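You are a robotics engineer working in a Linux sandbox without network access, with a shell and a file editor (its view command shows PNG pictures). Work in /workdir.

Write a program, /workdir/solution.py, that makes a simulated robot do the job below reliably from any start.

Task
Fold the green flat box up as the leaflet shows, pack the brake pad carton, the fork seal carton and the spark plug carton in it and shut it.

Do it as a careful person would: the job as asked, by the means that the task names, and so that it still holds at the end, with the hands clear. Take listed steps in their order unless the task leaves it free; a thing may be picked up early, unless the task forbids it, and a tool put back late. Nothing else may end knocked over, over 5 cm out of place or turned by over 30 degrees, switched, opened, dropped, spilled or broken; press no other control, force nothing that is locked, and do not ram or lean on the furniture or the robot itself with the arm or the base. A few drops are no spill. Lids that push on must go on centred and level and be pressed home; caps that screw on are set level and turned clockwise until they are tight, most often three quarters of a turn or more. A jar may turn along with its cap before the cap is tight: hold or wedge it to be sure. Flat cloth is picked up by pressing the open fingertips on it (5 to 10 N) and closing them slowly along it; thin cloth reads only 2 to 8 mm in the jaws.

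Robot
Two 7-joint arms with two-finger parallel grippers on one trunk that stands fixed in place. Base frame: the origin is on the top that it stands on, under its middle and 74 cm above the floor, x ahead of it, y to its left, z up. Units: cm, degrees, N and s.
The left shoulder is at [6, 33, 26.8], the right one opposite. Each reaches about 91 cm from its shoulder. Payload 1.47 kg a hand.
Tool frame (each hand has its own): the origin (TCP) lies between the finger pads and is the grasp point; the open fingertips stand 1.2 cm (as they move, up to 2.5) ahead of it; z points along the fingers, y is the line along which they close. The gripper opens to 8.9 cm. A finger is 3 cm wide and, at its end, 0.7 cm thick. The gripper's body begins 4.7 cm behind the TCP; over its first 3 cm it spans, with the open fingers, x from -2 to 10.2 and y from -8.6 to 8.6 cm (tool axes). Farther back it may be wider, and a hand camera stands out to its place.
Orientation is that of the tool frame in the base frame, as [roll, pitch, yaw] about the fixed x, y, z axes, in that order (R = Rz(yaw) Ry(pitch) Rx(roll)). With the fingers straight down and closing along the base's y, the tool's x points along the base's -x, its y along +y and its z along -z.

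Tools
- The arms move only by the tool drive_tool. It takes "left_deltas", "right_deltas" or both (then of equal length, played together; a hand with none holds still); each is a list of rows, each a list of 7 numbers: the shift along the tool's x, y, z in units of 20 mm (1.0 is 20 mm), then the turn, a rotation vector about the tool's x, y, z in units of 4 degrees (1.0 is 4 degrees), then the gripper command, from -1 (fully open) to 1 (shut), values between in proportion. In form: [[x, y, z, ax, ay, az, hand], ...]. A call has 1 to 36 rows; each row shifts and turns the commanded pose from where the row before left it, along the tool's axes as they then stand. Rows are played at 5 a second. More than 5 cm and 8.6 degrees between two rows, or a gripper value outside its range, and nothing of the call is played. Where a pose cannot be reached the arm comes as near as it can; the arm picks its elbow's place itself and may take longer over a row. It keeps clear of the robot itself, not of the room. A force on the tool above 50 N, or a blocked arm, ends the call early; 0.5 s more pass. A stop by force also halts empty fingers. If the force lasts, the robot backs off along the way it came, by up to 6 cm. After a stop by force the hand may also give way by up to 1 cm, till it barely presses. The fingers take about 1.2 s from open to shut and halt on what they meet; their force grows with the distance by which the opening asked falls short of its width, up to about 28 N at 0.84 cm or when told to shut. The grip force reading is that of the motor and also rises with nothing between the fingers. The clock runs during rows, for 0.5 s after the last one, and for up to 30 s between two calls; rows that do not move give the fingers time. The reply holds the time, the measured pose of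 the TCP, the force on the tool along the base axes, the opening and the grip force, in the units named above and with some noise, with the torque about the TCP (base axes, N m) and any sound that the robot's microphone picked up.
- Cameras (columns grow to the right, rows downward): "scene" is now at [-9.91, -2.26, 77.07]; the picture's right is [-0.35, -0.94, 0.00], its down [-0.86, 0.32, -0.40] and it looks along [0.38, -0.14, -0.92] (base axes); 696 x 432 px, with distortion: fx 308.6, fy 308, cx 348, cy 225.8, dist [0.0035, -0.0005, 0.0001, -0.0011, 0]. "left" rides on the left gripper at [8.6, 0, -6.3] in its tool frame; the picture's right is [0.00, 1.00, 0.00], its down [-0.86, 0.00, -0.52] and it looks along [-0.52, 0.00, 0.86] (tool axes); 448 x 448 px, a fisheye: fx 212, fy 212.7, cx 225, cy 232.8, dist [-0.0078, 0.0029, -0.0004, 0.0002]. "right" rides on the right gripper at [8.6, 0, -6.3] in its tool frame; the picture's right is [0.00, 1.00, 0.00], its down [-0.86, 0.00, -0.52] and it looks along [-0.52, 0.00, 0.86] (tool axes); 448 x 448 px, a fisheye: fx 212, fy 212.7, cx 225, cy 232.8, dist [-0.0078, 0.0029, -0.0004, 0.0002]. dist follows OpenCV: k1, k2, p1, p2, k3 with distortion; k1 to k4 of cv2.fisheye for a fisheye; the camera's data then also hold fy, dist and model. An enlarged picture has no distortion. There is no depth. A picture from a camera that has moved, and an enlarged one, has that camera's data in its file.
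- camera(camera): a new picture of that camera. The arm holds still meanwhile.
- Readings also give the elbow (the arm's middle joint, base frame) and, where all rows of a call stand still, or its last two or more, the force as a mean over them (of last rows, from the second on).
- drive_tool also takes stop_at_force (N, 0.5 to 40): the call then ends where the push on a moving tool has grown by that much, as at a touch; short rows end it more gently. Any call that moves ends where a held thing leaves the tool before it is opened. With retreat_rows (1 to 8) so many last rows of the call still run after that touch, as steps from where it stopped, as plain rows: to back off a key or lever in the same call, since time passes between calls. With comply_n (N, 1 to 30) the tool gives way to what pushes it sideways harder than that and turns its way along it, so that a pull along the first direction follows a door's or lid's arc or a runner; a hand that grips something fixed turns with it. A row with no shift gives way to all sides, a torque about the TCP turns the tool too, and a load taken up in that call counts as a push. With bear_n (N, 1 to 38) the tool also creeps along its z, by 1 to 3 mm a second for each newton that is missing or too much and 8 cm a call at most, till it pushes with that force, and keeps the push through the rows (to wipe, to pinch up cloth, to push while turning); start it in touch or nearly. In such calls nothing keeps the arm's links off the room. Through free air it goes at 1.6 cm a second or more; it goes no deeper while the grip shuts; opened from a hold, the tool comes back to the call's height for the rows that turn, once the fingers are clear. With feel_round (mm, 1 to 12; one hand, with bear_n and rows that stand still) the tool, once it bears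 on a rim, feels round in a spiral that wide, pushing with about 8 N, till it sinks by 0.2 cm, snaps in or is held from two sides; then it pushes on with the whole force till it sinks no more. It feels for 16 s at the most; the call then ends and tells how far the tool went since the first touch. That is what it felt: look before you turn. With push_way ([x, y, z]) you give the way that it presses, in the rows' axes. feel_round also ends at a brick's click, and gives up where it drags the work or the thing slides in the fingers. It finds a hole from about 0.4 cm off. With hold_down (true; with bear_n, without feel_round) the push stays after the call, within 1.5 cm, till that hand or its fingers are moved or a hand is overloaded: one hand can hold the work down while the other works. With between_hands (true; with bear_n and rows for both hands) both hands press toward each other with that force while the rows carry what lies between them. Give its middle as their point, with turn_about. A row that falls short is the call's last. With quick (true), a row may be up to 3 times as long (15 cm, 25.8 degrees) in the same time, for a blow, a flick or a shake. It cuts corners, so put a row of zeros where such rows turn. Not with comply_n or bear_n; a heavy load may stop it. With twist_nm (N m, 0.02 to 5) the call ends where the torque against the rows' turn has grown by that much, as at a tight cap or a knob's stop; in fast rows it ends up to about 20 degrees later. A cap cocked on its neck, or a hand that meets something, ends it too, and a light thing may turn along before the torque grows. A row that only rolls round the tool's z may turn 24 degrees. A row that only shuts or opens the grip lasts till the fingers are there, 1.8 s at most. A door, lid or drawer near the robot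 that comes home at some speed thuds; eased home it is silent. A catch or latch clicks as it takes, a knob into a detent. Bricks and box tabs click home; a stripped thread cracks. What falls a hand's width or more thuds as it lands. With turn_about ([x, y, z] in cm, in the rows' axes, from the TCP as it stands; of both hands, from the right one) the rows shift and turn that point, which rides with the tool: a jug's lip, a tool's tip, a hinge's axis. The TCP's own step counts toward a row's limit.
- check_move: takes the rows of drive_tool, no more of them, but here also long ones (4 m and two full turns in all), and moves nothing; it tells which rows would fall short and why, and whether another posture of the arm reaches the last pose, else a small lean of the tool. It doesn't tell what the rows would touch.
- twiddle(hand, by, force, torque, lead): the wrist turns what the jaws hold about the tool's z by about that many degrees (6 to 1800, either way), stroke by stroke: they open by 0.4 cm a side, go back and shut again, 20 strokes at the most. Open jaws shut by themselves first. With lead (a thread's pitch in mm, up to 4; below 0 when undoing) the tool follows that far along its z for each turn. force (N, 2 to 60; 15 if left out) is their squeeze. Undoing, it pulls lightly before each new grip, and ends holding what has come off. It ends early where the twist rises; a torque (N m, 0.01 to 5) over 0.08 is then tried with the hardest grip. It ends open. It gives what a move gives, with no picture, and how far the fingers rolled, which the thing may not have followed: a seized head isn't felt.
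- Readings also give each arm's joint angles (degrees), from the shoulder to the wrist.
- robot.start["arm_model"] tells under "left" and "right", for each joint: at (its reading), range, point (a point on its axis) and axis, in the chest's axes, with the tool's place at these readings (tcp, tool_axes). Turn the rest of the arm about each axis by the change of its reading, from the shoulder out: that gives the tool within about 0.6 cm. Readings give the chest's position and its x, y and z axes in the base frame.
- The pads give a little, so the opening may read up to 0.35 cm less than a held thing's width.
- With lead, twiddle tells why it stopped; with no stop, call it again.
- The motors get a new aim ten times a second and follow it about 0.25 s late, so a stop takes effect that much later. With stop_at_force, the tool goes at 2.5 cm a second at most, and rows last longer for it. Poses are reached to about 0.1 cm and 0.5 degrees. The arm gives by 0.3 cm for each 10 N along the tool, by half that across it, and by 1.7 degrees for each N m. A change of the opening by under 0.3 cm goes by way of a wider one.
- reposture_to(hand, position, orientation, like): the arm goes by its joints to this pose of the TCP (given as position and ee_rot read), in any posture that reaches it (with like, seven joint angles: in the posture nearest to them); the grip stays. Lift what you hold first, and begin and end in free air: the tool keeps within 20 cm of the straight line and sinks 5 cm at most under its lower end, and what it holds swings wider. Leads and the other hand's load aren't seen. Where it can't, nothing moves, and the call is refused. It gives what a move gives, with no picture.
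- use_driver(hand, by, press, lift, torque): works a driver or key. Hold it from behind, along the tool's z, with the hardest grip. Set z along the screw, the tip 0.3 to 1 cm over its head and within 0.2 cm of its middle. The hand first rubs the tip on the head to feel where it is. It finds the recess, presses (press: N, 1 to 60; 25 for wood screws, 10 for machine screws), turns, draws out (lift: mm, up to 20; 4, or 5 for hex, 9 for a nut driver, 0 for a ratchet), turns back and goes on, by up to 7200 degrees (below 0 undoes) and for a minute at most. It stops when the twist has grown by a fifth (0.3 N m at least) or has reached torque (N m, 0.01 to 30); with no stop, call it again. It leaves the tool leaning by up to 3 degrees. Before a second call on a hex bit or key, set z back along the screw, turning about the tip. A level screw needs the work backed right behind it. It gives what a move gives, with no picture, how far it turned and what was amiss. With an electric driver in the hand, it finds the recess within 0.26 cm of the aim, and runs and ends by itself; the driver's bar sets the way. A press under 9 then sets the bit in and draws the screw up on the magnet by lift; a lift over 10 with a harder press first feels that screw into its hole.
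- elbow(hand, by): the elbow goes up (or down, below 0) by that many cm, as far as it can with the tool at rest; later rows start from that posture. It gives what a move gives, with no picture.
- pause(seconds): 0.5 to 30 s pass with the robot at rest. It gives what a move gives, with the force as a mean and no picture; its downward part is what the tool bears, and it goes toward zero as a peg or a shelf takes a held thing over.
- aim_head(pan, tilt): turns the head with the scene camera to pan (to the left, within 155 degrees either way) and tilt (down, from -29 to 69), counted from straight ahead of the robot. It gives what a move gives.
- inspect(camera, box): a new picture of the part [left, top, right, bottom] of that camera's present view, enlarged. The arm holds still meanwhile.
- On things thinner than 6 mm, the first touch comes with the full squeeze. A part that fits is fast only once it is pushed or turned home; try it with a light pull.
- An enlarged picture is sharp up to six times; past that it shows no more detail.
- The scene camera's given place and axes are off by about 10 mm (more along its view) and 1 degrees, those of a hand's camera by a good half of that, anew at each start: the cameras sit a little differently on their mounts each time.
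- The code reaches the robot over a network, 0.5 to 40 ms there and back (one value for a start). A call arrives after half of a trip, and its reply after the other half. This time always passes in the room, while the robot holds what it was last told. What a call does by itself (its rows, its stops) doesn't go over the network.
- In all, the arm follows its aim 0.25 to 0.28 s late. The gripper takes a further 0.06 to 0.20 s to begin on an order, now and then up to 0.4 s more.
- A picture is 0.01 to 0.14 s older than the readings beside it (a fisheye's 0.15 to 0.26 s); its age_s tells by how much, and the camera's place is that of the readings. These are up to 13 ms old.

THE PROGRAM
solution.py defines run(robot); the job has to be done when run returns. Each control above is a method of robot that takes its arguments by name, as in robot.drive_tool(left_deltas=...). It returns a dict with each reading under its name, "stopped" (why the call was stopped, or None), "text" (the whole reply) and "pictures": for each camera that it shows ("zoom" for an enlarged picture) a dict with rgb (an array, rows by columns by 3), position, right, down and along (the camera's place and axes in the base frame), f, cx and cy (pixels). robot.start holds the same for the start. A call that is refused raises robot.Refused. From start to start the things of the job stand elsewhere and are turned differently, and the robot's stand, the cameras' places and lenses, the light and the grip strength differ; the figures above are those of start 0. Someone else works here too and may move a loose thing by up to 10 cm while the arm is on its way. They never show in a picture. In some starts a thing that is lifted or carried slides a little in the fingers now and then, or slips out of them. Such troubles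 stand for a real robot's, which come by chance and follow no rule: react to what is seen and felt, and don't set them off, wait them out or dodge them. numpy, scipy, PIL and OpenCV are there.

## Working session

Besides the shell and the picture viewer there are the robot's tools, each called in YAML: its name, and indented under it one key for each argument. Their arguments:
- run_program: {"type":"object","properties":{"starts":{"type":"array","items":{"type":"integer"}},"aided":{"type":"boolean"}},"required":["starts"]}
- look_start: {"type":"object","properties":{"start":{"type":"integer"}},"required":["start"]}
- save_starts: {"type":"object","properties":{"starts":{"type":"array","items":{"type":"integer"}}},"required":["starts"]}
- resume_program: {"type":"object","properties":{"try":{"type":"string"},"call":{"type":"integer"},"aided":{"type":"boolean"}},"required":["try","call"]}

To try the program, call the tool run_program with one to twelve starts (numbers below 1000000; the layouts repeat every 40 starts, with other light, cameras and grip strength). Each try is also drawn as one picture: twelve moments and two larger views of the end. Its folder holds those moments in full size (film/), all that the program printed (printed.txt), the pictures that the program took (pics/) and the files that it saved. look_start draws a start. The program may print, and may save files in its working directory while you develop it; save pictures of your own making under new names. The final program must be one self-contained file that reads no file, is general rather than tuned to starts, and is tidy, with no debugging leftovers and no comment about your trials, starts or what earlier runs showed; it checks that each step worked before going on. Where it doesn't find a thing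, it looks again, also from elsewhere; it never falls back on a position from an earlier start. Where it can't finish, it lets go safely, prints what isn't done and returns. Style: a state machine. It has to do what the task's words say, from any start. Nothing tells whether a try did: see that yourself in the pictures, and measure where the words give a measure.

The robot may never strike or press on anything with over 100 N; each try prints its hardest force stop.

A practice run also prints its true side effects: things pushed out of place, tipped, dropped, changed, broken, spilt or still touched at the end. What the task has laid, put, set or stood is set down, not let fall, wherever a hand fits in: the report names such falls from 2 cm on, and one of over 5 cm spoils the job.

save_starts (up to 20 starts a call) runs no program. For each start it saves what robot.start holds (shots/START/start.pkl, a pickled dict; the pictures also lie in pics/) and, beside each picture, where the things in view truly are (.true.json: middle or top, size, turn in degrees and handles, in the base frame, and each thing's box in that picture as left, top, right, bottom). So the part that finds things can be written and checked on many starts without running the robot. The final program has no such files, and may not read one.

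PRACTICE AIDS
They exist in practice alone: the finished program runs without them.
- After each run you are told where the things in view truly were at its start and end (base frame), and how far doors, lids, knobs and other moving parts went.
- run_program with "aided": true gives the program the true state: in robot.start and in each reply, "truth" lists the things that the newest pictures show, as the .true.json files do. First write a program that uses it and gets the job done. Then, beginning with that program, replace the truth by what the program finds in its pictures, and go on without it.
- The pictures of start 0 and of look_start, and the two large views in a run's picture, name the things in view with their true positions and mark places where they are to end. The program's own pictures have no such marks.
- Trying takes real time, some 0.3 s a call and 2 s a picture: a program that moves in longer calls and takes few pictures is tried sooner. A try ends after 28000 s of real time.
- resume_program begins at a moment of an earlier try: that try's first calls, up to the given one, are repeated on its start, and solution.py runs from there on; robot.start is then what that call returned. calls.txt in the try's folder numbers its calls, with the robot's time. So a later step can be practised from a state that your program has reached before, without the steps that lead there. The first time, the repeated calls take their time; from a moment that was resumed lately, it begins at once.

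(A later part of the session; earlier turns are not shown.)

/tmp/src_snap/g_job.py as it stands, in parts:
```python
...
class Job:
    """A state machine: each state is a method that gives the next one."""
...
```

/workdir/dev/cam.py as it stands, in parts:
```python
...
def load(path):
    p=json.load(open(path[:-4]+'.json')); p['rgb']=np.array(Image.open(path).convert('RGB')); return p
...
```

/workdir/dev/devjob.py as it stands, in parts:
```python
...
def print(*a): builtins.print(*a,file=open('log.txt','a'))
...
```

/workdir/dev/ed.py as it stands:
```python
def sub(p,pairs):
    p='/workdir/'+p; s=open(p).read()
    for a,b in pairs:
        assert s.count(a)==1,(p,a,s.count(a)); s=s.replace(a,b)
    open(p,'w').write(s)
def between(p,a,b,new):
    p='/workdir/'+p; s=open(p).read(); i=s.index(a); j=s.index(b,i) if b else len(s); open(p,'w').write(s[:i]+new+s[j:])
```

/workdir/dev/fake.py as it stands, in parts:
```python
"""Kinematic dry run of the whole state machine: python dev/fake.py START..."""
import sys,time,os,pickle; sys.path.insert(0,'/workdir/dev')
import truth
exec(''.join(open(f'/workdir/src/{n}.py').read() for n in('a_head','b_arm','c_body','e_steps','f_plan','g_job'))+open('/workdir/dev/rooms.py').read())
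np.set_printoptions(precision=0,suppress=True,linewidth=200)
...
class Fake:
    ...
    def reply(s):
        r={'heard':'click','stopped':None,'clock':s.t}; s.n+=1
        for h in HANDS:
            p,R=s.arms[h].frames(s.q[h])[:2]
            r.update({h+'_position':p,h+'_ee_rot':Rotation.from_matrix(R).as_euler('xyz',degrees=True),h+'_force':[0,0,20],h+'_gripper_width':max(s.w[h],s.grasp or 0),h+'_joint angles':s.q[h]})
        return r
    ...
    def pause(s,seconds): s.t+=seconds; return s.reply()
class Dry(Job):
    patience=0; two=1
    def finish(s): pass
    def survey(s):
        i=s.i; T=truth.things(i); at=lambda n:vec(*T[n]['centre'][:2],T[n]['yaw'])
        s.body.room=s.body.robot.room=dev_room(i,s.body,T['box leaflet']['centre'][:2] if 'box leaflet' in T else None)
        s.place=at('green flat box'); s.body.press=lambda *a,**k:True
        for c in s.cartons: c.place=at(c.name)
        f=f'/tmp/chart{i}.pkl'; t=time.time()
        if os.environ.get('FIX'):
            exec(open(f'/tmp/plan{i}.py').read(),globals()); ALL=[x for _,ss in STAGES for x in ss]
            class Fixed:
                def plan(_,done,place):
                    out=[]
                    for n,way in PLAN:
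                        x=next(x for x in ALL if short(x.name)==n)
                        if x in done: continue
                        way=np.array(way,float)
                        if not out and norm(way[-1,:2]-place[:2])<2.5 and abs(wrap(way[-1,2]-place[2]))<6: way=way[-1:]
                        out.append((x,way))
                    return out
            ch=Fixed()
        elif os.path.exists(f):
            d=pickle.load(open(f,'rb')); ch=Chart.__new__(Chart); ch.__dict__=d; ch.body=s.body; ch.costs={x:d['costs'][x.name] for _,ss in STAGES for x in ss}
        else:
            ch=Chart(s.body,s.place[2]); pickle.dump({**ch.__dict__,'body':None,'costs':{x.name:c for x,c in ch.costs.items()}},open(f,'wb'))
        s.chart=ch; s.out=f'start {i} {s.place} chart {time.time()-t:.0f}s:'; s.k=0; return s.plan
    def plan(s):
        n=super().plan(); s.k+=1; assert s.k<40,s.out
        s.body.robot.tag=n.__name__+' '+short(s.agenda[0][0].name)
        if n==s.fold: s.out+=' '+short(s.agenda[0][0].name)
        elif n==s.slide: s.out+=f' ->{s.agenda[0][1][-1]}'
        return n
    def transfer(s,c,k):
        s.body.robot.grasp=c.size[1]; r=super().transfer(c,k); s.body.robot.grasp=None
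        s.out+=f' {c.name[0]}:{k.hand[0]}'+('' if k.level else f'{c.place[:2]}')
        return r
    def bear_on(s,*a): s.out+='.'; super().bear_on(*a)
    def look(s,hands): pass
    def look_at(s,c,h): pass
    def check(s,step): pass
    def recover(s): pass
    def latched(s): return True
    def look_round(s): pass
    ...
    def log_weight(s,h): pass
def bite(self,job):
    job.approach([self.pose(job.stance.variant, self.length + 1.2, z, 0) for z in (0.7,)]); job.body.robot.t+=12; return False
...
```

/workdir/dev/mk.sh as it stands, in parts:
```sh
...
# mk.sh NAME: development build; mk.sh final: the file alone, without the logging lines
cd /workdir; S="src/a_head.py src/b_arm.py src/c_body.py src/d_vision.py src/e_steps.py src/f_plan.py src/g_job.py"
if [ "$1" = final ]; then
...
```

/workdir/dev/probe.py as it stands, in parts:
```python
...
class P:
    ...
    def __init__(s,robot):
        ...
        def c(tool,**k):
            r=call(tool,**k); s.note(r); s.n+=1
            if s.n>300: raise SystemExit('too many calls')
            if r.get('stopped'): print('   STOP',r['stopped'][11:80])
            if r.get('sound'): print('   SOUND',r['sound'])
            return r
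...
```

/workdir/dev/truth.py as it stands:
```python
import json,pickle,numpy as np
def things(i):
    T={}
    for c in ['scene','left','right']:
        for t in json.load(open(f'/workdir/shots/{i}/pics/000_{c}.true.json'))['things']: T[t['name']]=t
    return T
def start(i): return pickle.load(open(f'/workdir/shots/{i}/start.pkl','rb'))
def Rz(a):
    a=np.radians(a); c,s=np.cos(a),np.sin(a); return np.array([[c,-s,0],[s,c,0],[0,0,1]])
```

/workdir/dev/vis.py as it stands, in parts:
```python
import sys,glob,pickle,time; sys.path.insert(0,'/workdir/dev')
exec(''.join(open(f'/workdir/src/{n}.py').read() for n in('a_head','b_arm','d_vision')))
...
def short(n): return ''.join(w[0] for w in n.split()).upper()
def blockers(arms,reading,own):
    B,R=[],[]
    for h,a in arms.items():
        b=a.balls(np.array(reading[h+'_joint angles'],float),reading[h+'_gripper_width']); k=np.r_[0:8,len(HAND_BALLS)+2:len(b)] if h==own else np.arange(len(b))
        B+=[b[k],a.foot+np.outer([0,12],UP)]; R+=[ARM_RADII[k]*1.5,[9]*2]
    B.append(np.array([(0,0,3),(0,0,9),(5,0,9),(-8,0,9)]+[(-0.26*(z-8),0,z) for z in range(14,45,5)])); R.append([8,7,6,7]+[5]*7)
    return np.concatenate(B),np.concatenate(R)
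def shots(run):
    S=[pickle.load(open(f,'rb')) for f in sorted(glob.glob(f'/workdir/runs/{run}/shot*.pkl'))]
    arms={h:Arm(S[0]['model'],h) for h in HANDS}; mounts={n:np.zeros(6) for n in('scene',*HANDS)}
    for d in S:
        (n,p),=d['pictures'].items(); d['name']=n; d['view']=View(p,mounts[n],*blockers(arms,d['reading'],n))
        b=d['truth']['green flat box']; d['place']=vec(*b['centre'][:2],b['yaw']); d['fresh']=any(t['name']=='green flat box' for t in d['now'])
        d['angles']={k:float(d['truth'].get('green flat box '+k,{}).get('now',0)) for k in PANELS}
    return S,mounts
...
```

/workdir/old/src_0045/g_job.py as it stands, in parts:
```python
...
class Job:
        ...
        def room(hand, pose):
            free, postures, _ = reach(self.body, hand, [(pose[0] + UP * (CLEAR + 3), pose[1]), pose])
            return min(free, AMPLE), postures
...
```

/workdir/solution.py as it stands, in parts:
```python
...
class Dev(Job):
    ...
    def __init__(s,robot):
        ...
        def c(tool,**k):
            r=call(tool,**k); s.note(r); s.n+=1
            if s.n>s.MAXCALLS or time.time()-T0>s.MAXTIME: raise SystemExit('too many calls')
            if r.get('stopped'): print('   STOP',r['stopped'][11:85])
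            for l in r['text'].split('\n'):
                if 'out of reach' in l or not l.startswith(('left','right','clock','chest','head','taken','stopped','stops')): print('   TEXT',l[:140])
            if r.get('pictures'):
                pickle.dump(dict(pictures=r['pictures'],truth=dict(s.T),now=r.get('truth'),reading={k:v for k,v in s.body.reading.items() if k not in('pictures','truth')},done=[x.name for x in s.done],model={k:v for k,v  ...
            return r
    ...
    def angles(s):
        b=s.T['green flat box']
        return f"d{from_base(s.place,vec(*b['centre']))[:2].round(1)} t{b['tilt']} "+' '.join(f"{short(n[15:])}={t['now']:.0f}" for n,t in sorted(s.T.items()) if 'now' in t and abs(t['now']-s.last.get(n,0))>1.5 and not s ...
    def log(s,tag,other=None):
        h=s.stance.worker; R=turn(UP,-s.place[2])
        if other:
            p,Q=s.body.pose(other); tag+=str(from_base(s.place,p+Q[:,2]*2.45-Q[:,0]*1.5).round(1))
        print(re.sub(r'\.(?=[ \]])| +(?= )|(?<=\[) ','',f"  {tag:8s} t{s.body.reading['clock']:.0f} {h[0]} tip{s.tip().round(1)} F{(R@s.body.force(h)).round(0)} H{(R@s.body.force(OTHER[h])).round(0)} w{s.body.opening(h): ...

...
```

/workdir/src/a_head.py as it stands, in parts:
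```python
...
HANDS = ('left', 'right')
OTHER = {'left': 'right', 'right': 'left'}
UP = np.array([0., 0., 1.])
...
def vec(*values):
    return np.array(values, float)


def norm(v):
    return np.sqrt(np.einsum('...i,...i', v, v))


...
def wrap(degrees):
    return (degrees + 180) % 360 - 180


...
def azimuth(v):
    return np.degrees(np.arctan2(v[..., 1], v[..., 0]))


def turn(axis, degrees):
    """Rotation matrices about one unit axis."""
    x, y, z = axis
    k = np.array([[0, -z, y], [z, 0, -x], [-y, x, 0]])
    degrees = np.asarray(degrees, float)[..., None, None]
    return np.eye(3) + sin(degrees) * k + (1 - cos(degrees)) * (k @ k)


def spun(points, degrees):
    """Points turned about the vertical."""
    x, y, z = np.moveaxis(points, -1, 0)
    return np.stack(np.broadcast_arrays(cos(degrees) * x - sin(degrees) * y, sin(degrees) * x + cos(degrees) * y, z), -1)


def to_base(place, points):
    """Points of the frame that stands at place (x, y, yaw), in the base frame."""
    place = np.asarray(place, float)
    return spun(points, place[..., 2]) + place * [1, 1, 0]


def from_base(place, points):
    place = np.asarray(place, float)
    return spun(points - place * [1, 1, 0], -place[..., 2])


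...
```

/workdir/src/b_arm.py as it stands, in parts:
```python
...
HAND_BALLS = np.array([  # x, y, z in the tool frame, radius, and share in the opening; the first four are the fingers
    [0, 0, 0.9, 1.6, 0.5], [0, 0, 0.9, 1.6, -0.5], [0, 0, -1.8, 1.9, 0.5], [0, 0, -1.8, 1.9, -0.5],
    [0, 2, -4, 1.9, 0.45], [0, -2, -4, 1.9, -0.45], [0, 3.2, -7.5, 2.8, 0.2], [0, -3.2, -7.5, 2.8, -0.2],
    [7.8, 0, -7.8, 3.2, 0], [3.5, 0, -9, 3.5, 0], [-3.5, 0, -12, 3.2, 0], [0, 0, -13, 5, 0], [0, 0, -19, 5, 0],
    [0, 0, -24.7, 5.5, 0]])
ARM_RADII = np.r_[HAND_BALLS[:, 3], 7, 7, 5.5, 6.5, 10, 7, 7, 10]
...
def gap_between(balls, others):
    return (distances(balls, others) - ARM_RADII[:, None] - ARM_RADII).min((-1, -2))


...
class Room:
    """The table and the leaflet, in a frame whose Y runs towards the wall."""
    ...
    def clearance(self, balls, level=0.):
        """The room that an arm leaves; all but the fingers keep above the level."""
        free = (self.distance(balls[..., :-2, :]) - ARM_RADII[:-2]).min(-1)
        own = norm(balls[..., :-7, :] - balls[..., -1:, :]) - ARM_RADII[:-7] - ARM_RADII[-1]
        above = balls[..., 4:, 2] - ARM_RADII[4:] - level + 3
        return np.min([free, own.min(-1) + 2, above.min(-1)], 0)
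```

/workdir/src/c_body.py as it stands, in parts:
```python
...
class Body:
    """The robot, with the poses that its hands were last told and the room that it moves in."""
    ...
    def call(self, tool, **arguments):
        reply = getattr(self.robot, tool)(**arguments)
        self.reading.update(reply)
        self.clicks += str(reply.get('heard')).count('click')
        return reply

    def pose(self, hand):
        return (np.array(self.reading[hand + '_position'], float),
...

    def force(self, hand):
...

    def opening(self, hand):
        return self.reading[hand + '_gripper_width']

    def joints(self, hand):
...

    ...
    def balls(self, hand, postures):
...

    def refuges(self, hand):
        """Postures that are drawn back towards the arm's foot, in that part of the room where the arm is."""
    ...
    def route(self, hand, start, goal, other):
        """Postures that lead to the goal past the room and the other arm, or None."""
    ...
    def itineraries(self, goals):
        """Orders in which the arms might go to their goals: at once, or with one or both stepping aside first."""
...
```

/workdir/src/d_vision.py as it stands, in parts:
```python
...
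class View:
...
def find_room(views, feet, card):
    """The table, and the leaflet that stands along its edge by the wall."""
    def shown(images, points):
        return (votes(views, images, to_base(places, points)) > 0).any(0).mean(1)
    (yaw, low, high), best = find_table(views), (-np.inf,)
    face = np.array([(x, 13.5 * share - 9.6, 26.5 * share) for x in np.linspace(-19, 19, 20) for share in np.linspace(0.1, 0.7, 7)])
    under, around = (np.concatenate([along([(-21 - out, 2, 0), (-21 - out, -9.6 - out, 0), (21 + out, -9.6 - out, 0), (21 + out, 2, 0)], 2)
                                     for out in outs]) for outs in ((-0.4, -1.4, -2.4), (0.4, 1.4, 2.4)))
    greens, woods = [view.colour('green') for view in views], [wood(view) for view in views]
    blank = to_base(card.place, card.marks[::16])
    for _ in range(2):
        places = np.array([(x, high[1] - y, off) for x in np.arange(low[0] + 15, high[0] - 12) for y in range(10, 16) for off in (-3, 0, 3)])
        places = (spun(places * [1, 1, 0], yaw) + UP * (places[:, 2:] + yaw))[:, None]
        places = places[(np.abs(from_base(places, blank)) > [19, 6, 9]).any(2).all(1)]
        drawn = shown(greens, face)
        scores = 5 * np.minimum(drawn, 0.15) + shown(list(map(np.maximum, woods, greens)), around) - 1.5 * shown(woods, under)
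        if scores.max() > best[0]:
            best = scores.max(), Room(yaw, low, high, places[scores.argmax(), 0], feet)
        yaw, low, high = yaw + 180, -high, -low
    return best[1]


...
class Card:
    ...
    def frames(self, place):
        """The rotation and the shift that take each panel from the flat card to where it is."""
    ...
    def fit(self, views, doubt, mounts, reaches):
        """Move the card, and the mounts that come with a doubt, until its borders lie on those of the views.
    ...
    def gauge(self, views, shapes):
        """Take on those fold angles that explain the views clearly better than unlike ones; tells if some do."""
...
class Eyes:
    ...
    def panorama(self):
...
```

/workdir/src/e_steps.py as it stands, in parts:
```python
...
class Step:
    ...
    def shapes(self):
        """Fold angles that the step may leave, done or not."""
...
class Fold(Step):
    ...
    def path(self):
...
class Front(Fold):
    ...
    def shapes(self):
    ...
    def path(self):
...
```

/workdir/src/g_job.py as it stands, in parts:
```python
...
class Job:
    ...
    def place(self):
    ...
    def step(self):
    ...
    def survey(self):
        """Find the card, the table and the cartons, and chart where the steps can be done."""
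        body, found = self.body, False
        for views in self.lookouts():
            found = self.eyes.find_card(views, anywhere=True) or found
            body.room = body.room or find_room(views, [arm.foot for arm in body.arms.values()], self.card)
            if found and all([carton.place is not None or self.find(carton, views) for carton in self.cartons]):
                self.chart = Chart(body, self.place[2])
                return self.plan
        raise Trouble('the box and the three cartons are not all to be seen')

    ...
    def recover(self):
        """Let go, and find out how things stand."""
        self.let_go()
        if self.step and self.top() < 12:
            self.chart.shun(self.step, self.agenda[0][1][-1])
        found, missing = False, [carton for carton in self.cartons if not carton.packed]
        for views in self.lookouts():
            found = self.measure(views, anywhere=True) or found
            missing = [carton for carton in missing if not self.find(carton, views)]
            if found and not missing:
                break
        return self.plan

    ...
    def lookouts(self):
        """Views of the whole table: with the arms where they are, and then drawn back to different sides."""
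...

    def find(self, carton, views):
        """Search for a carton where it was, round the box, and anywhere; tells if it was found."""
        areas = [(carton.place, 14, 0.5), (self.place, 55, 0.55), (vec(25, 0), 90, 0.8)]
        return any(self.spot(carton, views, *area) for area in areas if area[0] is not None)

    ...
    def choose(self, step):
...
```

```bash
cd /workdir; export OMP_NUM_THREADS=1 OPENBLAS_NUM_THREADS=1; cp dev/devjob.py old/devjob_0340.py; cp dev/fake.py old/fake_0340.py
python - <<'E'
import sys; sys.path.insert(0,'/workdir/dev')
from ed import *
sub('src/d_vision.py',[("for off in (-3, 0, 3)])","for off in range(-6, 7, 3)])")])
between('dev/vis.py','def blockers','def shots','''def blockers(arms,reading,own):
    B=[]
    for h,a in arms.items():
        b=np.c_[a.balls(np.array(reading[h+'_joint angles'],float),reading[h+'_gripper_width']),ARM_RADII]
        B+=[np.delete(b,slice(8,len(HAND_BALLS)+2),0) if h==own else b,[(*a.foot[:2],z,6) for z in (0,12)]]
    return (np.concatenate(B),)
''')
between('dev/fake.py','class Dry','def bite','''class Dry(Job):
    patience=3
    def survey(s):
        i=s.i; T=truth.things(i); at=lambda n:vec(*T[n]['centre'][:2],T[n]['yaw'])
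        s.body.room=s.body.robot.room=dev_room(i,s.body,T)
        s.card.place=at('green flat box'); s.body.press=lambda *a,**k:True
        for c in s.cartons: c.place=at(c.name)
        s.eyes.views=lambda c:[0]*len(c); s.eyes.panorama=s.eyes.overview=lambda:[]; s.eyes.fit_card=lambda *a,**k:1; s.eyes.find_card=lambda *a,**k:True; s.card.gauge=lambda *a:True
        f=f'/tmp/chart{i}.pkl'; t=time.time()
        if os.path.exists(f):
            d=pickle.load(open(f,'rb')); ch=Chart.__new__(Chart); ch.__dict__=d; ch.body=s.body; ch.costs={x:d['costs'][x.name] for x in STEPS}
        else:
            ch=Chart(s.body,s.place[2]); pickle.dump({**ch.__dict__,'body':None,'costs':{x.name:c for x,c in ch.costs.items()}},open(f,'wb'))
        s.chart=ch; s.out=f'start {i} {s.place} chart {time.time()-t:.0f}s:'; return s.plan
    def plan(s):
        n=super().plan(); assert s.rounds<50,s.out
        s.body.robot.tag=n.__name__+' '+short(s.step.name)
        if n==s.fold: s.out+=' '+short(s.step.name)+f'({s.choose(s.step).room:.0f})'
        elif n==s.slide: s.out+=f' ->{s.agenda[0][1][-1]}'
        elif n==s.plan: s.out+=' shun'
        return n
    def recover(s): s.out+=' !!'; return super().recover()
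    def transfer(s,c,k):
        s.body.robot.grasp=c.size[1]
        try: super().transfer(c,k)
        finally: s.body.robot.grasp=None
        s.out+=f' {c.name[0]}:{k.hand[0]}'+('' if k.level else f'{c.place[:2]}')
    def hover(s,*a):
        r=super().hover(*a); s.out+='+' if r else '-'; return r
    def bear_on(s,*a): s.out+='.'; super().bear_on(*a)
    def spot(s,*a): return True
    def tip(s): return super().tip()*[1,1,0.5]
    def log(s,*t): pass
    def watch(s,t): pass
def find_carton(views,c,centre,*a): return centre,1
''')
sub('dev/fake.py',[("'c_body','e_steps'","'c_body','d_vision','e_steps'"),("'heard':'click'","'heard':'click click'")])
E
cat > dev/rooms.py <<'E'
def dev_room(i,body,T):
    feet=[a.foot for a in body.arms.values()]; b=T['green flat box']['centre']; l=T.get('box leaflet'); l=l and vec(*l['centre'][:2],l['yaw'])
    if i in (0,11,23,25): return Room(-45.5,vec(-95,-27.5),vec(62.5,51.5),l,feet)
    if i in (7,9): return Room(90.,vec(-100,-52),vec(57.5,28.5),vec(-15.5,33.5 if i==7 else 30.5,90),feet)
    if i in (15,16,19,24,27,31,36): return Room(90.,vec(-115,-47),vec(42.5,33),vec(-20.5,15,90),feet)
    if i==12: return Room(45.,vec(-55,-36.5),vec(102.5,42.5),l,feet)
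    u=(b[0]-b[1])*.707
    if l is None: l=spun(vec(u-7,40.5,0),-45.)-45*UP
    return Room(-45.,vec(-55,-26.5),vec(u+21,52.5),l,feet)
E
rm -f /tmp/chart*.pkl
(python dev/fake.py 0 7 15 8 33 12 27 11 16 1 > /tmp/dryA.log 2>&1 &)
cat > /tmp/x4.py <<'E'
import sys,time,pickle; sys.path.insert(0,'/workdir/dev')
exec(''.join(open(f'/workdir/src/{n}.py').read() for n in('a_head','b_arm','c_body','d_vision','e_steps','f_plan','g_job')))
np.set_printoptions(precision=1,suppress=True,linewidth=200)
import truth
class Replay:
    class Refused(Exception): pass
    def __init__(s,i):
        pics,s.T,s.start=pickle.load(open(f'/workdir/runs/062_start{i}/survey.pkl','rb')); s.pics={n:[p for p in pics if p['name']==n] for n in('scene','left','right')}
    def camera(s,camera): return dict(pictures={camera:s.pics[camera].pop(0)})
    def pause(s,**k): return {}
    aim_head=pause
def Chart(*a): return 1
at=lambda t:vec(*t['centre'][:2],t['yaw'])
for i in map(int,sys.argv[1:]):
    r=Replay(i); j=Job(r); t=time.time(); Q=[]; f=j.eyes.fit_card
    def g(*a): q=f(*a); Q.append(round(float(q),2)); return q
    j.eyes.fit_card=g; fc=find_carton; S=[]
    def find_carton(*a,fc=fc): p,q=fc(*a); S.append(round(float(q),2)); return p,q
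    j.lookouts=lambda:[j.eyes.panorama()]
    try: j.survey()
    except Trouble as e: print(e)
    find_carton=fc; e=j.place-at(r.T['green flat box']); e[2]=wrap(e[2])
    print(i,Q,e,S,[None if c.place is None else (c.place-at(r.T[c.name]))[:2] for c in j.cartons],j.body.room.leaflet,f'{time.time()-t:.0f}s')
E
python /tmp/x4.py 0 23 1 5 33 20 7 9 16 31 27 12
```

```text
0 [0.0, 0.0, 0.97] [-0.   0.   0.4] [0.91, 0.82, 0.89] [array([ 0.1, -0. ]), array([0.1, 0. ]), array([ 0., -0.])] [ 55.9   2.3 317.5] 18s
23 [0.0, 0.0, 0.97] [-0.1 -0.2  0.2] [0.97, 0.87, 0.84] [array([ 0.1, -0.2]), array([ 0.1, -0.1]), array([ 0. , -0.1])] [ 55.9   0.4 320. ] 16s
1 [0.0, 0.0, 0.98] [-0.   0.2 -0.3] [0.95, 0.87, 0.78] [array([0.1, 0.2]), array([0. , 0.1]), array([0.1, 0.4])] [ 79.2 -23.3 315. ] 16s
5 [0.0, 0.0, 0.98] [-0.1 -0.2  0.6] [0.95, 0.88, 0.89] [array([-0.2, -0.2]), array([-0.1, -0.2]), array([-0.2, -0.2])] [ 67.8 -11.2 314.5] 16s
33 [0.0, 0.0, 0.94] [-0.3  0.2  0.5] [0.96, 0.78, 0.89] [array([ 0., -0.]), array([0.2, 0. ]), array([ 0.1, -0. ])] [ 83.7 -25.5 320. ] 15s
the box and the three cartons are not all to be seen
20 [0.0, 0.0, 0.98] [-0.5  0.1  0.4] [0.93, 0.54, 0.55, 0.61] [array([-0.5,  0.2]), None, array([-0.4,  0.1])] [ 77.6 -21.2 314.5] 18s
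7 [0.0, 0.0, 0.99] [ 0.5 -0.3 -0.6] [0.96, 0.75, 0.86] [array([ 0.2, -0.2]), array([ 0.4, -0.6]), array([ 0.5, -0.4])] [-15.5  33.5  87. ] 15s
9 [0.0, 0.0, 0.96] [-0.1 -0.2 -0.3] [0.95, 0.9, 0.94] [array([ 0.1, -0.1]), array([-0. , -0.2]), array([-0.1,  0. ])] [-15.5  30.5  90. ] 15s
16 [0.08, 0.08, 0.97] [ 0.2 -0.2 -0.2] [0.98, 0.71, 0.89] [array([ 0.2, -0. ]), array([ 0. , -0.1]), array([ 0.2, -0.2])] [-20.5  17.5  93. ] 16s
31 [0.0, 0.08, 0.99] [ 0.2 -0.   0.2] [0.97, 0.87, 0.88] [array([ 0.2, -0.1]), array([-0. , -0.1]), array([ 0.1, -0.1])] [-19.5  14.5  90. ] 17s
27 [0.0, 0.0, 0.98] [-0.1 -0.1 -0. ] [0.98, 0.88, 0.96] [array([ 0., -0.]), array([-0.1, -0. ]), array([0., 0.])] [-21.5  15.5  96. ] 16s
12 [0.0, 0.0, 0.97] [-0.4 -0.4 -0.2] [0.96, 0.92, 0.88] [array([-0.1, -0.2]), array([-0.1, -0.2]), array([-0.1, -0.3])] [33.2 76.4 48. ] 16s
```

```bash
cd /workdir; export OMP_NUM_THREADS=1 OPENBLAS_NUM_THREADS=1
python - <<'E'
import sys; sys.path.insert(0,'/workdir/dev')
from ed import *
sub('src/d_vision.py',[(" - 1.5 * shown(woods, under)\n"," - 1.5 * shown(woods, under)\n        scores -= np.abs(places[:, 0, 2] - yaw) / 300\n")])
sub('src/g_job.py',[
("""        for views in self.lookouts():
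            found = self.eyes.find_card""","""        for again, views in enumerate(self.lookouts()):
            found = self.eyes.find_card"""),
("self.find(carton, views) for carton in self.cartons])","self.find(carton, views, again) for carton in self.cartons])"),
("""        for views in self.lookouts():
            found = self.measure""","""        for again, views in enumerate(self.lookouts()):
            found = self.measure"""),
("not self.find(carton, views)]","not self.find(carton, views, again)]"),
("""    def find(self, carton, views):
""","""    def find(self, carton, views, again):
"""),
("""        areas = [(carton.place, 14, 0.5), (self.place, 55, 0.55), (vec(25, 0), 90, 0.8)]
""","""        areas = [(carton.place, 14, 0.55 - 0.08 * again), (self.place, 55, 0.62 - 0.07 * again), (vec(25, 0), 90, 0.8)]
"""),
])
E
cat > dev/devjob.py <<'E'
import pickle,time
T0=time.time()
np.set_printoptions(precision=1, suppress=True, linewidth=220)
import builtins
def print(*a): builtins.print(re.sub(r'\.(?=[ \]])| +(?= )|(?<=\[) ','',' '.join(map(str,a))),file=open('log.txt','a'))
def short(n): return ''.join(w[0] for w in n.split()).upper()
_fc=find_carton
def find_carton(views,c,centre,reach,level):
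    p,q=_fc(views,c,centre,reach,level); t=JOB.T.get(c.name); print(f'   carton {c.colour} r{reach} q{q:.2f}',p,t and ('err',(p-JOB.at(c.name))[:2],t['centre'][2],t['tilt'])); return p,q
class Dev(Job):
    last={}; n=0; MAXCALLS=1500; MAXTIME=2900
    def __init__(s,robot):
        global JOB; JOB=s
        super().__init__(robot); s.T={}; s.note(robot.start); call=s.body.call; s.shots=0
        def c(tool,**k):
            r=call(tool,**k); s.note(r); s.n+=1
            if s.n>s.MAXCALLS or time.time()-T0>s.MAXTIME: print('LIMIT',s.n,time.time()-T0); raise SystemExit('too many calls')
            if r.get('stopped'): print('   STOP',r['stopped'][11:85])
            for l in r['text'].split('\n'):
                if 'out of reach' in l or not l.startswith(('left','right','clock','chest','head','taken','stopped','stops')): print('   TEXT',l[:140])
            if r.get('pictures'):
                pickle.dump(dict(pictures=r['pictures'],truth=dict(s.T),now=r.get('truth'),reading={k:v for k,v in s.body.reading.items() if k not in('pictures','truth')},done=[x.name for x in s.done],place=s.place,angles=dict(s.card.angles),mounts=s.eyes.mounts,model={k:v for k,v in robot.start.items() if k not in('pictures','truth')}),open(f'shot{s.shots:03d}.pkl','wb')); s.shots+=1
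            return r
        s.body.call=c; fit=s.eyes.fit_card; gauge=s.card.gauge
        def f(views,place,angles,rough):
            q=fit(views,place,angles,rough); b=s.T.get('green flat box')
            print(f'   fit#{s.shots} n{len(views)} q{q:.2f}',s.place if rough or not b else '',b and f"err{from_base(s.place,vec(*b['centre']))[:2]} {wrap(s.place[2]-b['yaw']):.1f}" or ''); return q
        def g(views,shapes):
            ok=gauge(views,shapes); print('   gauge',ok,' '.join(f"{short(n)} {s.card.angles[n]:.0f}/{s.T.get('green flat box '+n,{}).get('now',0):.0f}" for n in shapes[0])); return ok
        s.eyes.fit_card=f; s.card.gauge=g
    def note(s,r):
        for t in r.get('truth') or []: s.T[t['name']]=t
    def at(s,n): t=s.T[n]; return vec(*t['centre'][:2],t['yaw'])
    def survey(s):
        n=super().survey(); r=s.body.room; print('room',r.yaw,r.low,r.high,r.leaflet,f'real {time.time()-T0:.0f}s')
        pickle.dump(dict(room=(r.yaw,r.low,r.high,r.leaflet),place=s.place,cartons=[c.place for c in s.cartons],start={k:v for k,v in s.body.robot.start.items() if k not in('pictures','truth')}),open('survey.pkl','wb')); return n
    def plan(s):
        n=super().plan()
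        print(f"t{s.body.reading['clock']:.0f} r{time.time()-T0:.0f} #{s.n} ==",n.__name__,s.step and s.step.name,s.place,s.agenda[0][1][-1] if n==s.slide else ''); return n
    def watch(s,tag):
        if tag=='pinched':
            c=to_base(s.place,vec(0,6,0)); s.body.call('aim_head',pan=float(azimuth(c)),tilt=float(min(68,np.degrees(np.arctan2(72,norm(c))))))
        elif tag in('tucked','left'): s.body.call('camera',camera='scene')
        s.log(tag)
    def angles(s):
        b=s.T.get('green flat box')
        return f"d{from_base(s.place,vec(*b['centre']))[:2].round(1)} t{b['tilt']} "+' '.join(f"{short(n[15:])}={t['now']:.0f}" for n,t in sorted(s.T.items()) if 'now' in t and abs(t['now']-s.last.get(n,0))>1.5 and not s.last.update({n:t['now']})) if b else ''
    def log(s,tag,other=None):
        h=s.stance.worker; R=turn(UP,-s.place[2])
        if other:
            p,Q=s.body.pose(other); tag+=str(from_base(s.place,p+Q[:,2]*2.45-Q[:,0]*1.5).round(1))
        print(f"  {tag:8s} t{s.body.reading['clock']:.0f} {h[0]} tip{s.tip().round(1)} F{(R@s.body.force(h)).round(0)} H{(R@s.body.force(OTHER[h])).round(0)} w{s.body.opening(h):.1f} | ".replace(' w0.0','')+s.angles().replace(' t0 ',' '))
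def run(robot):
    import traceback
    try: Dev(robot).run()
    except Exception: print(traceback.format_exc()); raise
E
echo "" > dev/none.py; sleep 240; cat /tmp/dryA.log
```

```text
clear_way: the arms find no free way
clear_way: the arms find no free way
clear_way: the arms find no free way
clear_way: the arms find no free way
not done: left side
not done: right side
not done: left front ear
not done: right front ear
not done: left back ear
not done: right back ear
not done: front wall
not done: left lid wing
not done: right lid wing
not done: lid flap
not done: cartons
not done: lid
start 0 [ 26. -28. -58.] chart 49s: s:l[30. 21.] !! !! !! | done 0 robot 75s calls 48 cpu 62s []
slide: the arms find no free way
slide: the arms find no free way
slide: the arms find no free way
slide: the arms find no free way
not done: left side
not done: right side
not done: left front ear
not done: right front ear
not done: left back ear
not done: right back ear
not done: front wall
not done: left lid wing
not done: right lid wing
not done: lid flap
not done: cartons
not done: lid
start 7 [ 30.  40. 124.] chart 142s: f:r[ 30. -51.] s:r[ 45. -48.] b:r[ 18. -60.] ->[ 39.  27. 124.] !! ->[ 39.  27. 124.] !! ->[ 39.  27. 124.] !! ->[ 39.  27. 124.] | done 0 robot 83s calls 47 cpu 159s []
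start 15 [32. 23. 68.] chart 80s: f:r[ 36. -42.] s:r[ 27. -54.] b:r[ 39. -63.] ->[27. 27. 68.].+-++++ LS(2). ->[ 33.   0. 138.] RS(3). LFE(4). RFE(4). LBE(4). RBE(4). ->[ 30.   3. 178.] FW(1). LLW(3). ->[ 36.  21. 178.] RLW(4). LF(4). f:r s:r b:r L(4). | done 12 robot 694s calls 325 cpu 123s []
```

```bash
cd /workdir; export OMP_NUM_THREADS=1 OPENBLAS_NUM_THREADS=1; cat > /tmp/dbg.py <<'E'
import sys; sys.path.insert(0,'/workdir/dev')
src=open('/workdir/dev/fake.py').read().split("if __name__")[0]; exec(src)
travel=Body.travel
def t(self,goals):
    try: travel(self,goals)
    except Trouble:
        print('FAIL travel'); 
        for h in HANDS:
            q=self.joints(h); print(h,'at',q,self.arms[h].frames(q)[0],'clear %.1f'%self.room.clearance(self.balls(h,q),self.level),'refuges',np.unique(self.refuges(h)[:,0]))
            if h in goals: g=goals[h]; print('   goal',g,self.arms[h].frames(g)[0],'clear %.1f'%self.room.clearance(self.balls(h,g),self.level),'gap now %.1f'%gap_between(self.balls(h,g),self.balls(OTHER[h],self.joints(OTHER[h]))))
        if len(goals)==2: print('gap goals %.1f'%gap_between(*[self.balls(h,goals[h]) for h in HANDS]))
        for stops in self.itineraries(goals):
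            at={h:self.joints(h) for h in HANDS}; o=''
            for h,g in stops:
                r=self.route(h,at[h],g,at[OTHER[h]]); o+=f' {h[0]}{g[:2]}'+('ok' if r else f' NO (gap {gap_between(self.balls(h,g),self.balls(OTHER[h],at[OTHER[h]])):.1f})')
                if not r: break
                at[h]=g
            print(o)
        pickle.dump((self.joints('left'),self.joints('right'),goals),open(f'/tmp/fail{j.i}.pkl','wb'))
        raise SystemExit
Body.travel=t
i=int(sys.argv[1]); r=Fake(i); j=Dry(r); j.i=i; j.run()
E
python /tmp/dbg.py 0; python /tmp/dbg.py 7
```

```text
FAIL travel
left at [  30.  -35.    0.  125.    0.   90. -153.] [31. 18. 37.] clear 4.1 refuges [30. 45. 60.]
right at [ 63. -20.  -0. 158.  -0.  43.  60.] [20. -5. 11.] clear 10.4 refuges [-135. -120. -105.  -90.  -75.  -60.  -45.  -30.  -15.   -0.   15.   30.   45.   60.]
   goal [ 83.  16.  -0. 116.  -0.  48. 128.] [12. 18. 12.] clear 4.4 gap now 0.2
 r[83. 16.] NO (gap 0.2)
 l[ 30. -35.]ok r[83. 16.] NO (gap 0.2)
 l[ 60. -25.]ok r[83. 16.] NO (gap 0.2)
 l[ 45. -50.]ok r[83. 16.] NO (gap -4.7)
 r[ 60. -50.]ok l[ 30. -35.]ok r[83. 16.] NO (gap 0.2)
 r[ 60. -50.]ok l[ 60. -25.]ok r[83. 16.] NO (gap 0.2)
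 r[ 60. -50.]ok l[ 45. -50.]ok r[83. 16.] NO (gap -4.7)
FAIL travel
left at [-51. -28.  14. 124.   6.  84. 141.] [35. 51. 34.] clear 14.3 refuges [-120. -105.  -90.  -75.  -60.  -45.  -30.  -15.   -0.   15.   30.   45.   60.]
   goal [-45. -35.   0. 125.   0.  90. 141.] [27. 54. 37.] clear 10.7 gap now 30.9
right at [-66. -24.   0. 161.   0.  43. 114.] [ 18. -60.  12.] clear 8.9 refuges [-135. -120. -105.  -90.  -75.  -60.  -45.  -30.  -15.   -0.   15.   30.   45.   60.]
   goal [76. 40. -1. 89. -2. 26. 95.] [24. 36. 12.] clear 4.3 gap now 1.0
gap goals 1.0
 r[76. 40.] NO (gap 1.0)
 l[-45. -35.]ok r[76. 40.] NO (gap 1.0)
 l[-45. -35.]ok r[76. 40.] NO (gap 1.0)
 r[-75. -50.]ok l[-45. -35.]ok r[76. 40.] NO (gap 1.0)
 l[-30. -35.]ok r[76. 40.] NO (gap 1.0)
 r[-60. -50.]ok l[-45. -35.]ok r[76. 40.] NO (gap 1.0)
 l[-60. -25.]ok r[76. 40.] NO (gap 1.0)
 r[-75. -35.]ok l[-45. -35.]ok r[76. 40.] NO (gap 1.0)
 r[-75. -50.]ok l[-45. -35.]ok r[76. 40.] NO (gap 1.0)
 l[-60. -35.]ok r[-75. -50.]ok l[-45. -35.]ok r[76. 40.] NO (gap 1.0)
 r[-75. -50.]ok l[-30. -35.]ok r[76. 40.] NO (gap 1.0)
 l[-60. -35.]ok r[-60. -50.]ok l[-45. -35.]ok r[76. 40.] NO (gap 1.0)
 r[-75. -50.]ok l[-60. -25.]ok r[76. 40.] NO (gap 1.0)
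 l[-60. -35.]ok r[-75. -35.]ok l[-45. -35.]ok r[76. 40.] NO (gap 1.0)
```

```bash
cd /workdir; export OMP_NUM_THREADS=1 OPENBLAS_NUM_THREADS=1; pkill -f dev/fake.py; grep -v "not done" /tmp/dryA.log | tail -4
python - <<'E'
import sys; sys.path.insert(0,'/workdir/dev')
from ed import *
sub('src/b_arm.py',[("""        own = norm(balls[..., :-7, :] - balls[..., -1:, :]) - ARM_RADII[:-7] - ARM_RADII[-1]
""","""        own, other = (norm(balls[..., :-7, :] - balls[..., -1:, :] * [1, side, 1]) - ARM_RADII[:-7] - ARM_RADII[-1]
                      for side in (1, -1))      # the two shoulders
"""),("own.min(-1) + 2, above","own.min(-1) + 2, other.min(-1) - 2.5, above")])
E
rm -f /tmp/chart*.pkl
(python dev/fake.py 0 23 11 25 15 27 36 16 19 24 31 > /tmp/dryA.log 2>&1 &) ; (python dev/fake.py 8 7 9 12 33 2 3 22 39 > /tmp/dryB.log 2>&1 &); sleep 420; grep -hv "not done" /tmp/dryA.log /tmp/dryB.log
```

```text
slide: the arms find no free way
start 7 [ 30.  40. 124.] chart 142s: f:r[ 30. -51.] s:r[ 45. -48.] b:r[ 18. -60.] ->[ 39.  27. 124.] !! ->[ 39.  27. 124.] !! ->[ 39.  27. 124.] !! ->[ 39.  27. 124.] | done 0 robot 83s calls 47 cpu 159s []
start 15 [32. 23. 68.] chart 80s: f:r[ 36. -42.] s:r[ 27. -54.] b:r[ 39. -63.] ->[27. 27. 68.].+-++++ LS(2). ->[ 33.   0. 138.] RS(3). LFE(4). RFE(4). LBE(4). RBE(4). ->[ 30.   3. 178.] FW(1). LLW(3). ->[ 36.  21. 178.] RLW(4). LF(4). f:r s:r b:r L(4). | done 12 robot 694s calls 325 cpu 123s []
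start 8 [ 45. -57. -42.] chart 97s: f:r[15.  9.] s:l[ 12. -15.] b:r[27. 18.] ->[ 36. -42. -42.].++++++ RS(2). ->[ 36. -39. -92.] LS(4). LFE(4). RBE(4). ->[ 33. -39. -42.] RFE(4). LBE(4). FW(1). RLW(4). ->[ 33. -27.  -2.] LLW(3). LF(4). f:l s:l b:r L(3). | done 12 robot 712s calls 326 cpu 130s []
start 0 [ 26. -28. -58.] chart 36s: s:l[30. 21.] b:r[12. 15.] ->[ 33. -33. -58.].++++++ LS(2). ->[ 39. -30.  52.] ->[ 39. -30.  52.] RS(3). LFE(4). RBE(4). ->[ 33. -39. -38.] RFE(4). LBE(4). FW(2). ->[ 30. -36. -18.] LLW(5). RLW(5). ->[  39.  -21. -198.] ->[  39.  -21. -198.] LF(5). f:l s:r b:r L(4). | done 12 robot 709s calls 328 cpu 72s []
slide: no arm can slide the box on
slide: no arm can slide the box on
slide: no arm can slide the box on
slide: no arm can slide the box on
start 23 [ 29. -33. -34.] chart 39s: f:r[30. 27.] s:r[27. 15.] b:r[15. 15.] ->[  9. -21. -34.]. ->[  9. -21. -34.] !! ->[  9. -21. -34.] !! ->[  9. -21. -34.] !! ->[  9. -21. -34.] | done 0 robot 108s calls 61 cpu 54s [('slide LS', 'left', 0.1, -2.4, 0.0, 84)]
start 11 [ 32. -32. -69.] chart 44s: f:l[30. 21.] b:r[27. 33.]++++++ RS(4). ->[ 42. -27.  61.] LS(4). LFE(4) RBE(4). ->[ 33. -39. -29.] RFE(4). LBE(3). FW(2). LLW(3). RLW(5). ->[  36.  -18. -189.] ->[  36.  -18. -189.] LF(5). f:r s:r b:r L(4). | done 12 robot 694s calls 307 cpu 80s []
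plan: there is no place on the table where the arms can do all the steps
plan: there is no place on the table where the arms can do all the steps
plan: there is no place on the table where the arms can do all the steps
plan: there is no place on the table where the arms can do all the steps
start 25 [ 30. -31. -70.] chart 44s: !! !! !! | done 0 robot 3s calls 2 cpu 45s []
slide: no arm can slide the box on
slide: no arm can slide the box on
start 15 [32. 23. 68.] chart 90s: f:r[ 24. -57.] s:r[ 39. -60.] b:r[ 12. -66.] ->[24. 24. 68.]. ->[24. 24. 68.] !! ->[24. 24. 68.] !!+-++++ RS(0). ->[ 30.  -9. -42.] LS(3). LFE(4). LBE(4). RBE(4). ->[ 33. -27.   8.] RFE(4). FW(1). RLW(4). ->[ 36. -27.  -2.] LLW(5). LF(5). f:r s:r b:r L(4). | done 12 robot 691s calls 317 cpu 138s []
start 8 [ 45. -57. -42.] chart 97s: f:r[15.  9.] s:r[27. 18.] b:l[ 12. -12.] ->[ 36. -42. -42.].++++++ RS(2). ->[  36.  -36. -102.] LS(4). LFE(4) RBE(4). ->[ 33. -39. -42.] RFE(4). LBE(4). FW(1). RLW(4). ->[ 33. -27.  -2.] LLW(3). LF(4). f:l s:r b:l L(3). | done 12 robot 709s calls 326 cpu 134s []
slide: no arm can slide the box on
slide: no arm can slide the box on
slide: no arm can slide the box on
slide: no arm can slide the box on
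start 7 [ 30.  40. 124.] chart 132s: f:r[ 30. -51.] s:r[ 45. -48.] b:r[ 18. -60.] ->[ 39.  27. 124.] !! ->[ 39.  27. 124.] !! ->[ 39.  27. 124.] !! ->[ 39.  27. 124.] | done 0 robot 83s calls 47 cpu 146s []
```

```bash
cd /workdir; export OMP_NUM_THREADS=1 OPENBLAS_NUM_THREADS=1; cat dev/p1.py dev/p2.py dev/p3.py | cut -c1-220; for d in runs/*; do if grep -qs "slip\|yaw" $d/printed.txt; then echo $d; head -c 700 $d/printed.txt; fi; done 2>/dev/null | tail -60; grep -hv "not done" /tmp/dryA.log /tmp/dryB.log | grep ^start | tail -7
```

```text
def run(robot):
    p=P(robot,'right'); b=p.b; p.see(0)
    k=Compass(p,(9.65,0),0.,4.8); a=2.8; w=8.4; t0=-2.2
    p.jump(k.pose(a,t0,w,6)); k.go([(a,t0,w,0.8)],3); k.log('near')
    k.add=b.lag(p.h); k.go([(a,t0,w,-0.3)]); k.log('down')
    b.press(p.h,[(-UP,22)]); k.log('press')
    k.add=b.aim[p.h][0]-p.placed(k.pose(a,t0,w))[0]; print(k.add)
    for i in range(3):
        A,B,F,ww,tau,M=k.state(); share=0.5+M/F[1]/(ww+TIP); print('share B',share)
        if 0.08<share<0.25: break
        t0+=(share-0.16)*2.5; k.go([(a,t0,w)]); k.log('level')
    for w in (7.6,7.1,6.6):
        k.go([(a,t0,w)]); k.log(f'w {w}')
    over=1.0
    for th in (8,16,24,34,45):
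        e=k.edge(th)-vec(-a-TIP,CARD); k.go([(a,azimuth(e),norm(e)-TIP-over)]); k.log(f'th {th}')
    b.call('pause',seconds=2); k.log('held')
    e=k.edge(20)-vec(-a-TIP,CARD); k.go([(a,azimuth(e),norm(e)-TIP+0.5),(a,0,8.)]); k.log('back')
def run(robot):
    p=P(robot); b=p.b
    b.move('left',[(vec(35,5,30),None,0)])
    p.see('right',0,(6,3,36)); b.move('right',[(vec(42,-45,25),None,0)])
    p.hold('left',(-1,3,CARD),attitude(170,35,170+0)@turn(UP,180))
    step=Fold('right side',(SIDE_X,3),0.,WALL,139,FLOOR_MIDDLE)
    p.stance.worker,p.stance.variant='right',90
    p.jump('right',step.keys(90)[0]); print(b.joints('left'),b.joints('right'))
    step.perform(p)
    step=Ear('right back ear',1,1); p.stance.variant=90; p.locate()
    step.perform(p); b.call('pause',seconds=2); p.log('end')
def run(robot):
    def show(r):
        print(r['clock'],*[f"{k}={r[k]}" for k in ('right_position','right_ee_rot','right_force','right_torque','right_gripper_width','right_finger_force','right_joint angles','left_position','left_force')],r.get('stoppe
    show(robot.start)
    for i in range(3): show(robot.pause(seconds=0.5))
    for i in range(6): show(robot.drive_tool(left_deltas=[[0,0,-0.15,0,0,0,1]]))
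    print(robot.pause(seconds=0.5)['text'])
touch  l F[-1.5  3.4] [-14.4    0.06] r F[2.1 3.7] [14.42  0.06] [32.0, -32.4, 0.2] yaw -69.0 tilt 0  
squeeze  l F[-15.9   7.9] [-14.34   0.03] r F[14.1 -0.3] [14.39  0.1 ] [31.9, -32.4, 0.2] yaw -69.0 tilt 0  
arc 5  l F[-10.5  -0.3] [-14.32   0.09] r F[11.2  0. ] [14.37  0.68] [31.9, -32.3, 0.4] yaw -69.0 tilt 1 RS=2 
arc 10  l F[-10.4   0.4] [-14.37   0.44] r F[10.8  0.3] [14.34  1.1 ] [31.9, -32.4, runs/029_start11
[45.2, 26.0, 19.1, 103.4, -10.4, 46.3, 90.0] [-19.4, -7.7, 3.8, 143.6, 7.3, 47.8, -41.6]
near  l F[ 0.1 -0.8] [-15.29   0.58] r F[0.  0.3] [15.2   0.49] [32.0, -32.4, 0.2] yaw -69.0 tilt 0  
down  l F[-0.2  2.6] [-15.19   0.05] r F[-0.1  3. ] [15.33  0.03] [32.0, -32.4, 0.2] yaw -69.0 tilt 0  
touch  l F[-3.3  4.8] [-14.46   0.05] r F[2.3 3.4] [14.35  0.05] [32.0, -32.5, 0.2] yaw -69.0 tilt 0  
squeeze  l F[-15.4   8.9] [-14.43   0.03] r F[15.1  0.9] [14.31  0.15] [32.0, -32.5, 0.2] yaw -69.0 tilt 0 RS=1 
lift  l F[-13.9  -0.7] [-14.35   0.91] r F[13.5  0.9] [14.32  1.67] [32.0, -32.3, 1.1] yaw -69.0 tilt 1 BW=-1 LS=3 RS=3 
x 13.1  l F[-16.5  -0.5] [-14.32   0.95] r F[17.6 -0.1] [14.17  1.9 runs/030_start11
under F[2.1 0.2 1.9] [14.85  0.2 ] 17.6  yaw -69.0 tilt 0 RS=9 
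up F[ 9.5 -2.  -0.2] [14.12  1.76] 17.4  yaw -69.0 tilt 0 RS=30 
a 60 F[11.5 -4.9  7.7] [12.8   3.18] 18.0  yaw -69.0 tilt 0 RS=54 
     back F[ 0.4  1.5 -0.7] [15.56  1.63] 17.7  yaw -69.0 tilt 0 RS=26 
a 90 F[ 7.2 -2.1 11.3] [10.95  3.83] 18.7  yaw -69.0 tilt 0 RS=80 
     back F[ 0.7 -0.5  0. ] [15.55  1.62] 16.9  yaw -69.0 tilt 0 RS=34 
a 105 F[ 2.8 -2.9 13.1] [9.93 3.81] 17.2  yaw -69.0 tilt 0 RS=95 
     back F[-0.4  1.   0.7] [15.63  1.51] 17.2  yaw -69.0 tilt 0 RS=37 
a 120 F[ 3.4 -0.1  3. ] [8.91 3.03] 16.8  yaw -69.0 tilt 0 RS=113 
     back F[ 0.4  0.2 -0.2] [15.59  1.56] 16.9  yaw -69.0 tilt 0 RS=59 
a 135 F[ 3.1 -0.runs/031_start11
under F[ 2.1 -0.1  1.9] [14.86  0.19] 17.9  yaw -69.0 tilt 0 RS=10 
up F[ 9.8 -1.1  0. ] [14.16  1.8 ] 17.6  yaw -69.0 tilt 0 RS=31 
a F[2.7 1.1 2.2] [8.3  2.75] 18.2  yaw -69.0 tilt 0 RS=125 
     back F[ 0.4  1.5 -0.7] [15.52  1.65] 17.8  yaw -69.0 tilt 0 RS=66 
a F[ 4.1 -1.5  0.7] [8.32 2.74] 18.8  yaw -69.0 tilt 0 RS=124 
     back F[-0.4 -0.2 -0.6] [15.48  1.56] 18.1  yaw -69.0 tilt 0 RS=69 
a F[ 4.3 -0.8  1.2] [8.36 2.75] 17.1  yaw -69.0 tilt 0 RS=123 
     back F[ 0.1  0.1 -0.7] [15.59  1.63] 16.9  yaw -69.0 tilt 0 RS=71 
a F[ 4.2 -1.6  1.1] [8.33 2.7 ] 16.6  yaw -69.0 tilt 0 RS=124 
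     back F[ 0.  -0.2 -0.4] [15.6   1.62] 18.4  yaw -69.0 tilt 0 RS=72 
a F[ 3.7 -0.4  1.4] [8.28 2.7 runs/041_start0
   STOP row 4 (right hand): the force on the tool passed its limit at 50 N (t
F6:
  v1.25 stops 0 slip [1.4, 1.7, 1.0, 1.0] Fz 22.1 yaw -59.0
  v2.5 stops 0 slip [2.0, 1.8, 2.5, 1.3] Fz 16.0 yaw -62.0
  v5.0 stops 1 slip [2.2, 1.7, 2.2, 0.5] Fz 3.9 yaw -64.0
Traceback (most recent call last):
  File "solution.py", line 373, in swing
    reply = self.call('reposture_to', hand=hand, position=position.tolist(), like=goal.tolist(),
  File "solution.py", line 632, in c
    r=call(tool,**k); s.note(r)
  File "solution.py", line 234, in call
    reply = getattr(self.robot, tool)(**arguments)
F6:
  v1.25 stops 0 slip [1.7, 0.7, 1.0, 0.7] Fz 10.4 yaw -43.0
  v2.5 stops 0 slip [3.0, 2.8, 3.8, 1.6] Fz 8.8 yaw -43.0
  v5.0 stops 0 slip [2.4, 1.2, 2.5, 2.2] Fz 7.8 yaw -43.0
F11:
  v1.25 stops 0 slip [1.2, 0.5, 0.8, 0.6] Fz 10.4 yaw -43.0
  v2.5 stops 0 slip [1.2, 0.7, 0.9, 0.6] Fz 11.6 yaw -43.0
  v5.0 stops 0 slip [1.4, 0.7, 1.0, 0.8] Fz 12.1 yaw -44.0
   STOP row 1 (right hand): the force on the tool passed its limit at 50 N (t
   STOP row 20 (right hand): the force on the tool passed its limit at 50 N (
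   STOP row 10 (right hand): the force on the tool passed its limit at 50 N (
   STOP row 4 (right hand): the force on the tool passed its limit at 50 N (t
   STOP row 5 (right handstart 23 [ 29. -33. -34.] chart 39s: f:r[30. 27.] s:r[27. 15.] b:r[15. 15.] ->[  9. -21. -34.]. ->[  9. -21. -34.] !! ->[  9. -21. -34.] !! ->[  9. -21. -34.] !! ->[  9. -21. -34.] | done 0 robot 108s calls 61 cpu 54s [('slide LS', 'left', 0.1, -2.4, 0.0, 84)]
start 11 [ 32. -32. -69.] chart 44s: f:l[30. 21.] b:r[27. 33.]++++++ RS(4). ->[ 42. -27.  61.] LS(4). LFE(4) RBE(4). ->[ 33. -39. -29.] RFE(4). LBE(3). FW(2). LLW(3). RLW(5). ->[  36.  -18. -189.] ->[  36.  -18. -189.] LF(5). f:r s:r b:r L(4). | done 12 robot 694s calls 307 cpu 80s []
start 25 [ 30. -31. -70.] chart 44s: !! !! !! | done 0 robot 3s calls 2 cpu 45s []
start 15 [32. 23. 68.] chart 90s: f:r[ 24. -57.] s:r[ 39. -60.] b:r[ 12. -66.] ->[24. 24. 68.]. ->[24. 24. 68.] !! ->[24. 24. 68.] !!+-++++ RS(0). ->[ 30.  -9. -42.] LS(3). LFE(4). LBE(4). RBE(4). ->[ 33. -27.   8.] RFE(4). FW(1). RLW(4). ->[ 36. -27.  -2.] LLW(5). LF(5). f:r s:r b:r L(4). | done 12 robot 691s calls 317 cpu 138s []
start 8 [ 45. -57. -42.] chart 97s: f:r[15.  9.] s:r[27. 18.] b:l[ 12. -12.] ->[ 36. -42. -42.].++++++ RS(2). ->[  36.  -36. -102.] LS(4). LFE(4) RBE(4). ->[ 33. -39. -42.] RFE(4). LBE(4). FW(1). RLW(4). ->[ 33. -27.  -2.] LLW(3). LF(4). f:l s:r b:l L(3). | done 12 robot 709s calls 326 cpu 134s []
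start 7 [ 30.  40. 124.] chart 132s: f:r[ 30. -51.] s:r[ 45. -48.] b:r[ 18. -60.] ->[ 39.  27. 124.] !! ->[ 39.  27. 124.] !! ->[ 39.  27. 124.] !! ->[ 39.  27. 124.] | done 0 robot 83s calls 47 cpu 146s []
start 9 [26. 42. 58.] chart 135s: s:l[ 12. -12.] b:r[ 36. -36.] ->[39. 39. 58.] !! ->[39. 39. 58.] !! b:r[ 39. -57.] ->[39. 39. 58.] !! ->[39. 39. 58.] | done 0 robot 76s calls 49 cpu 148s []
```

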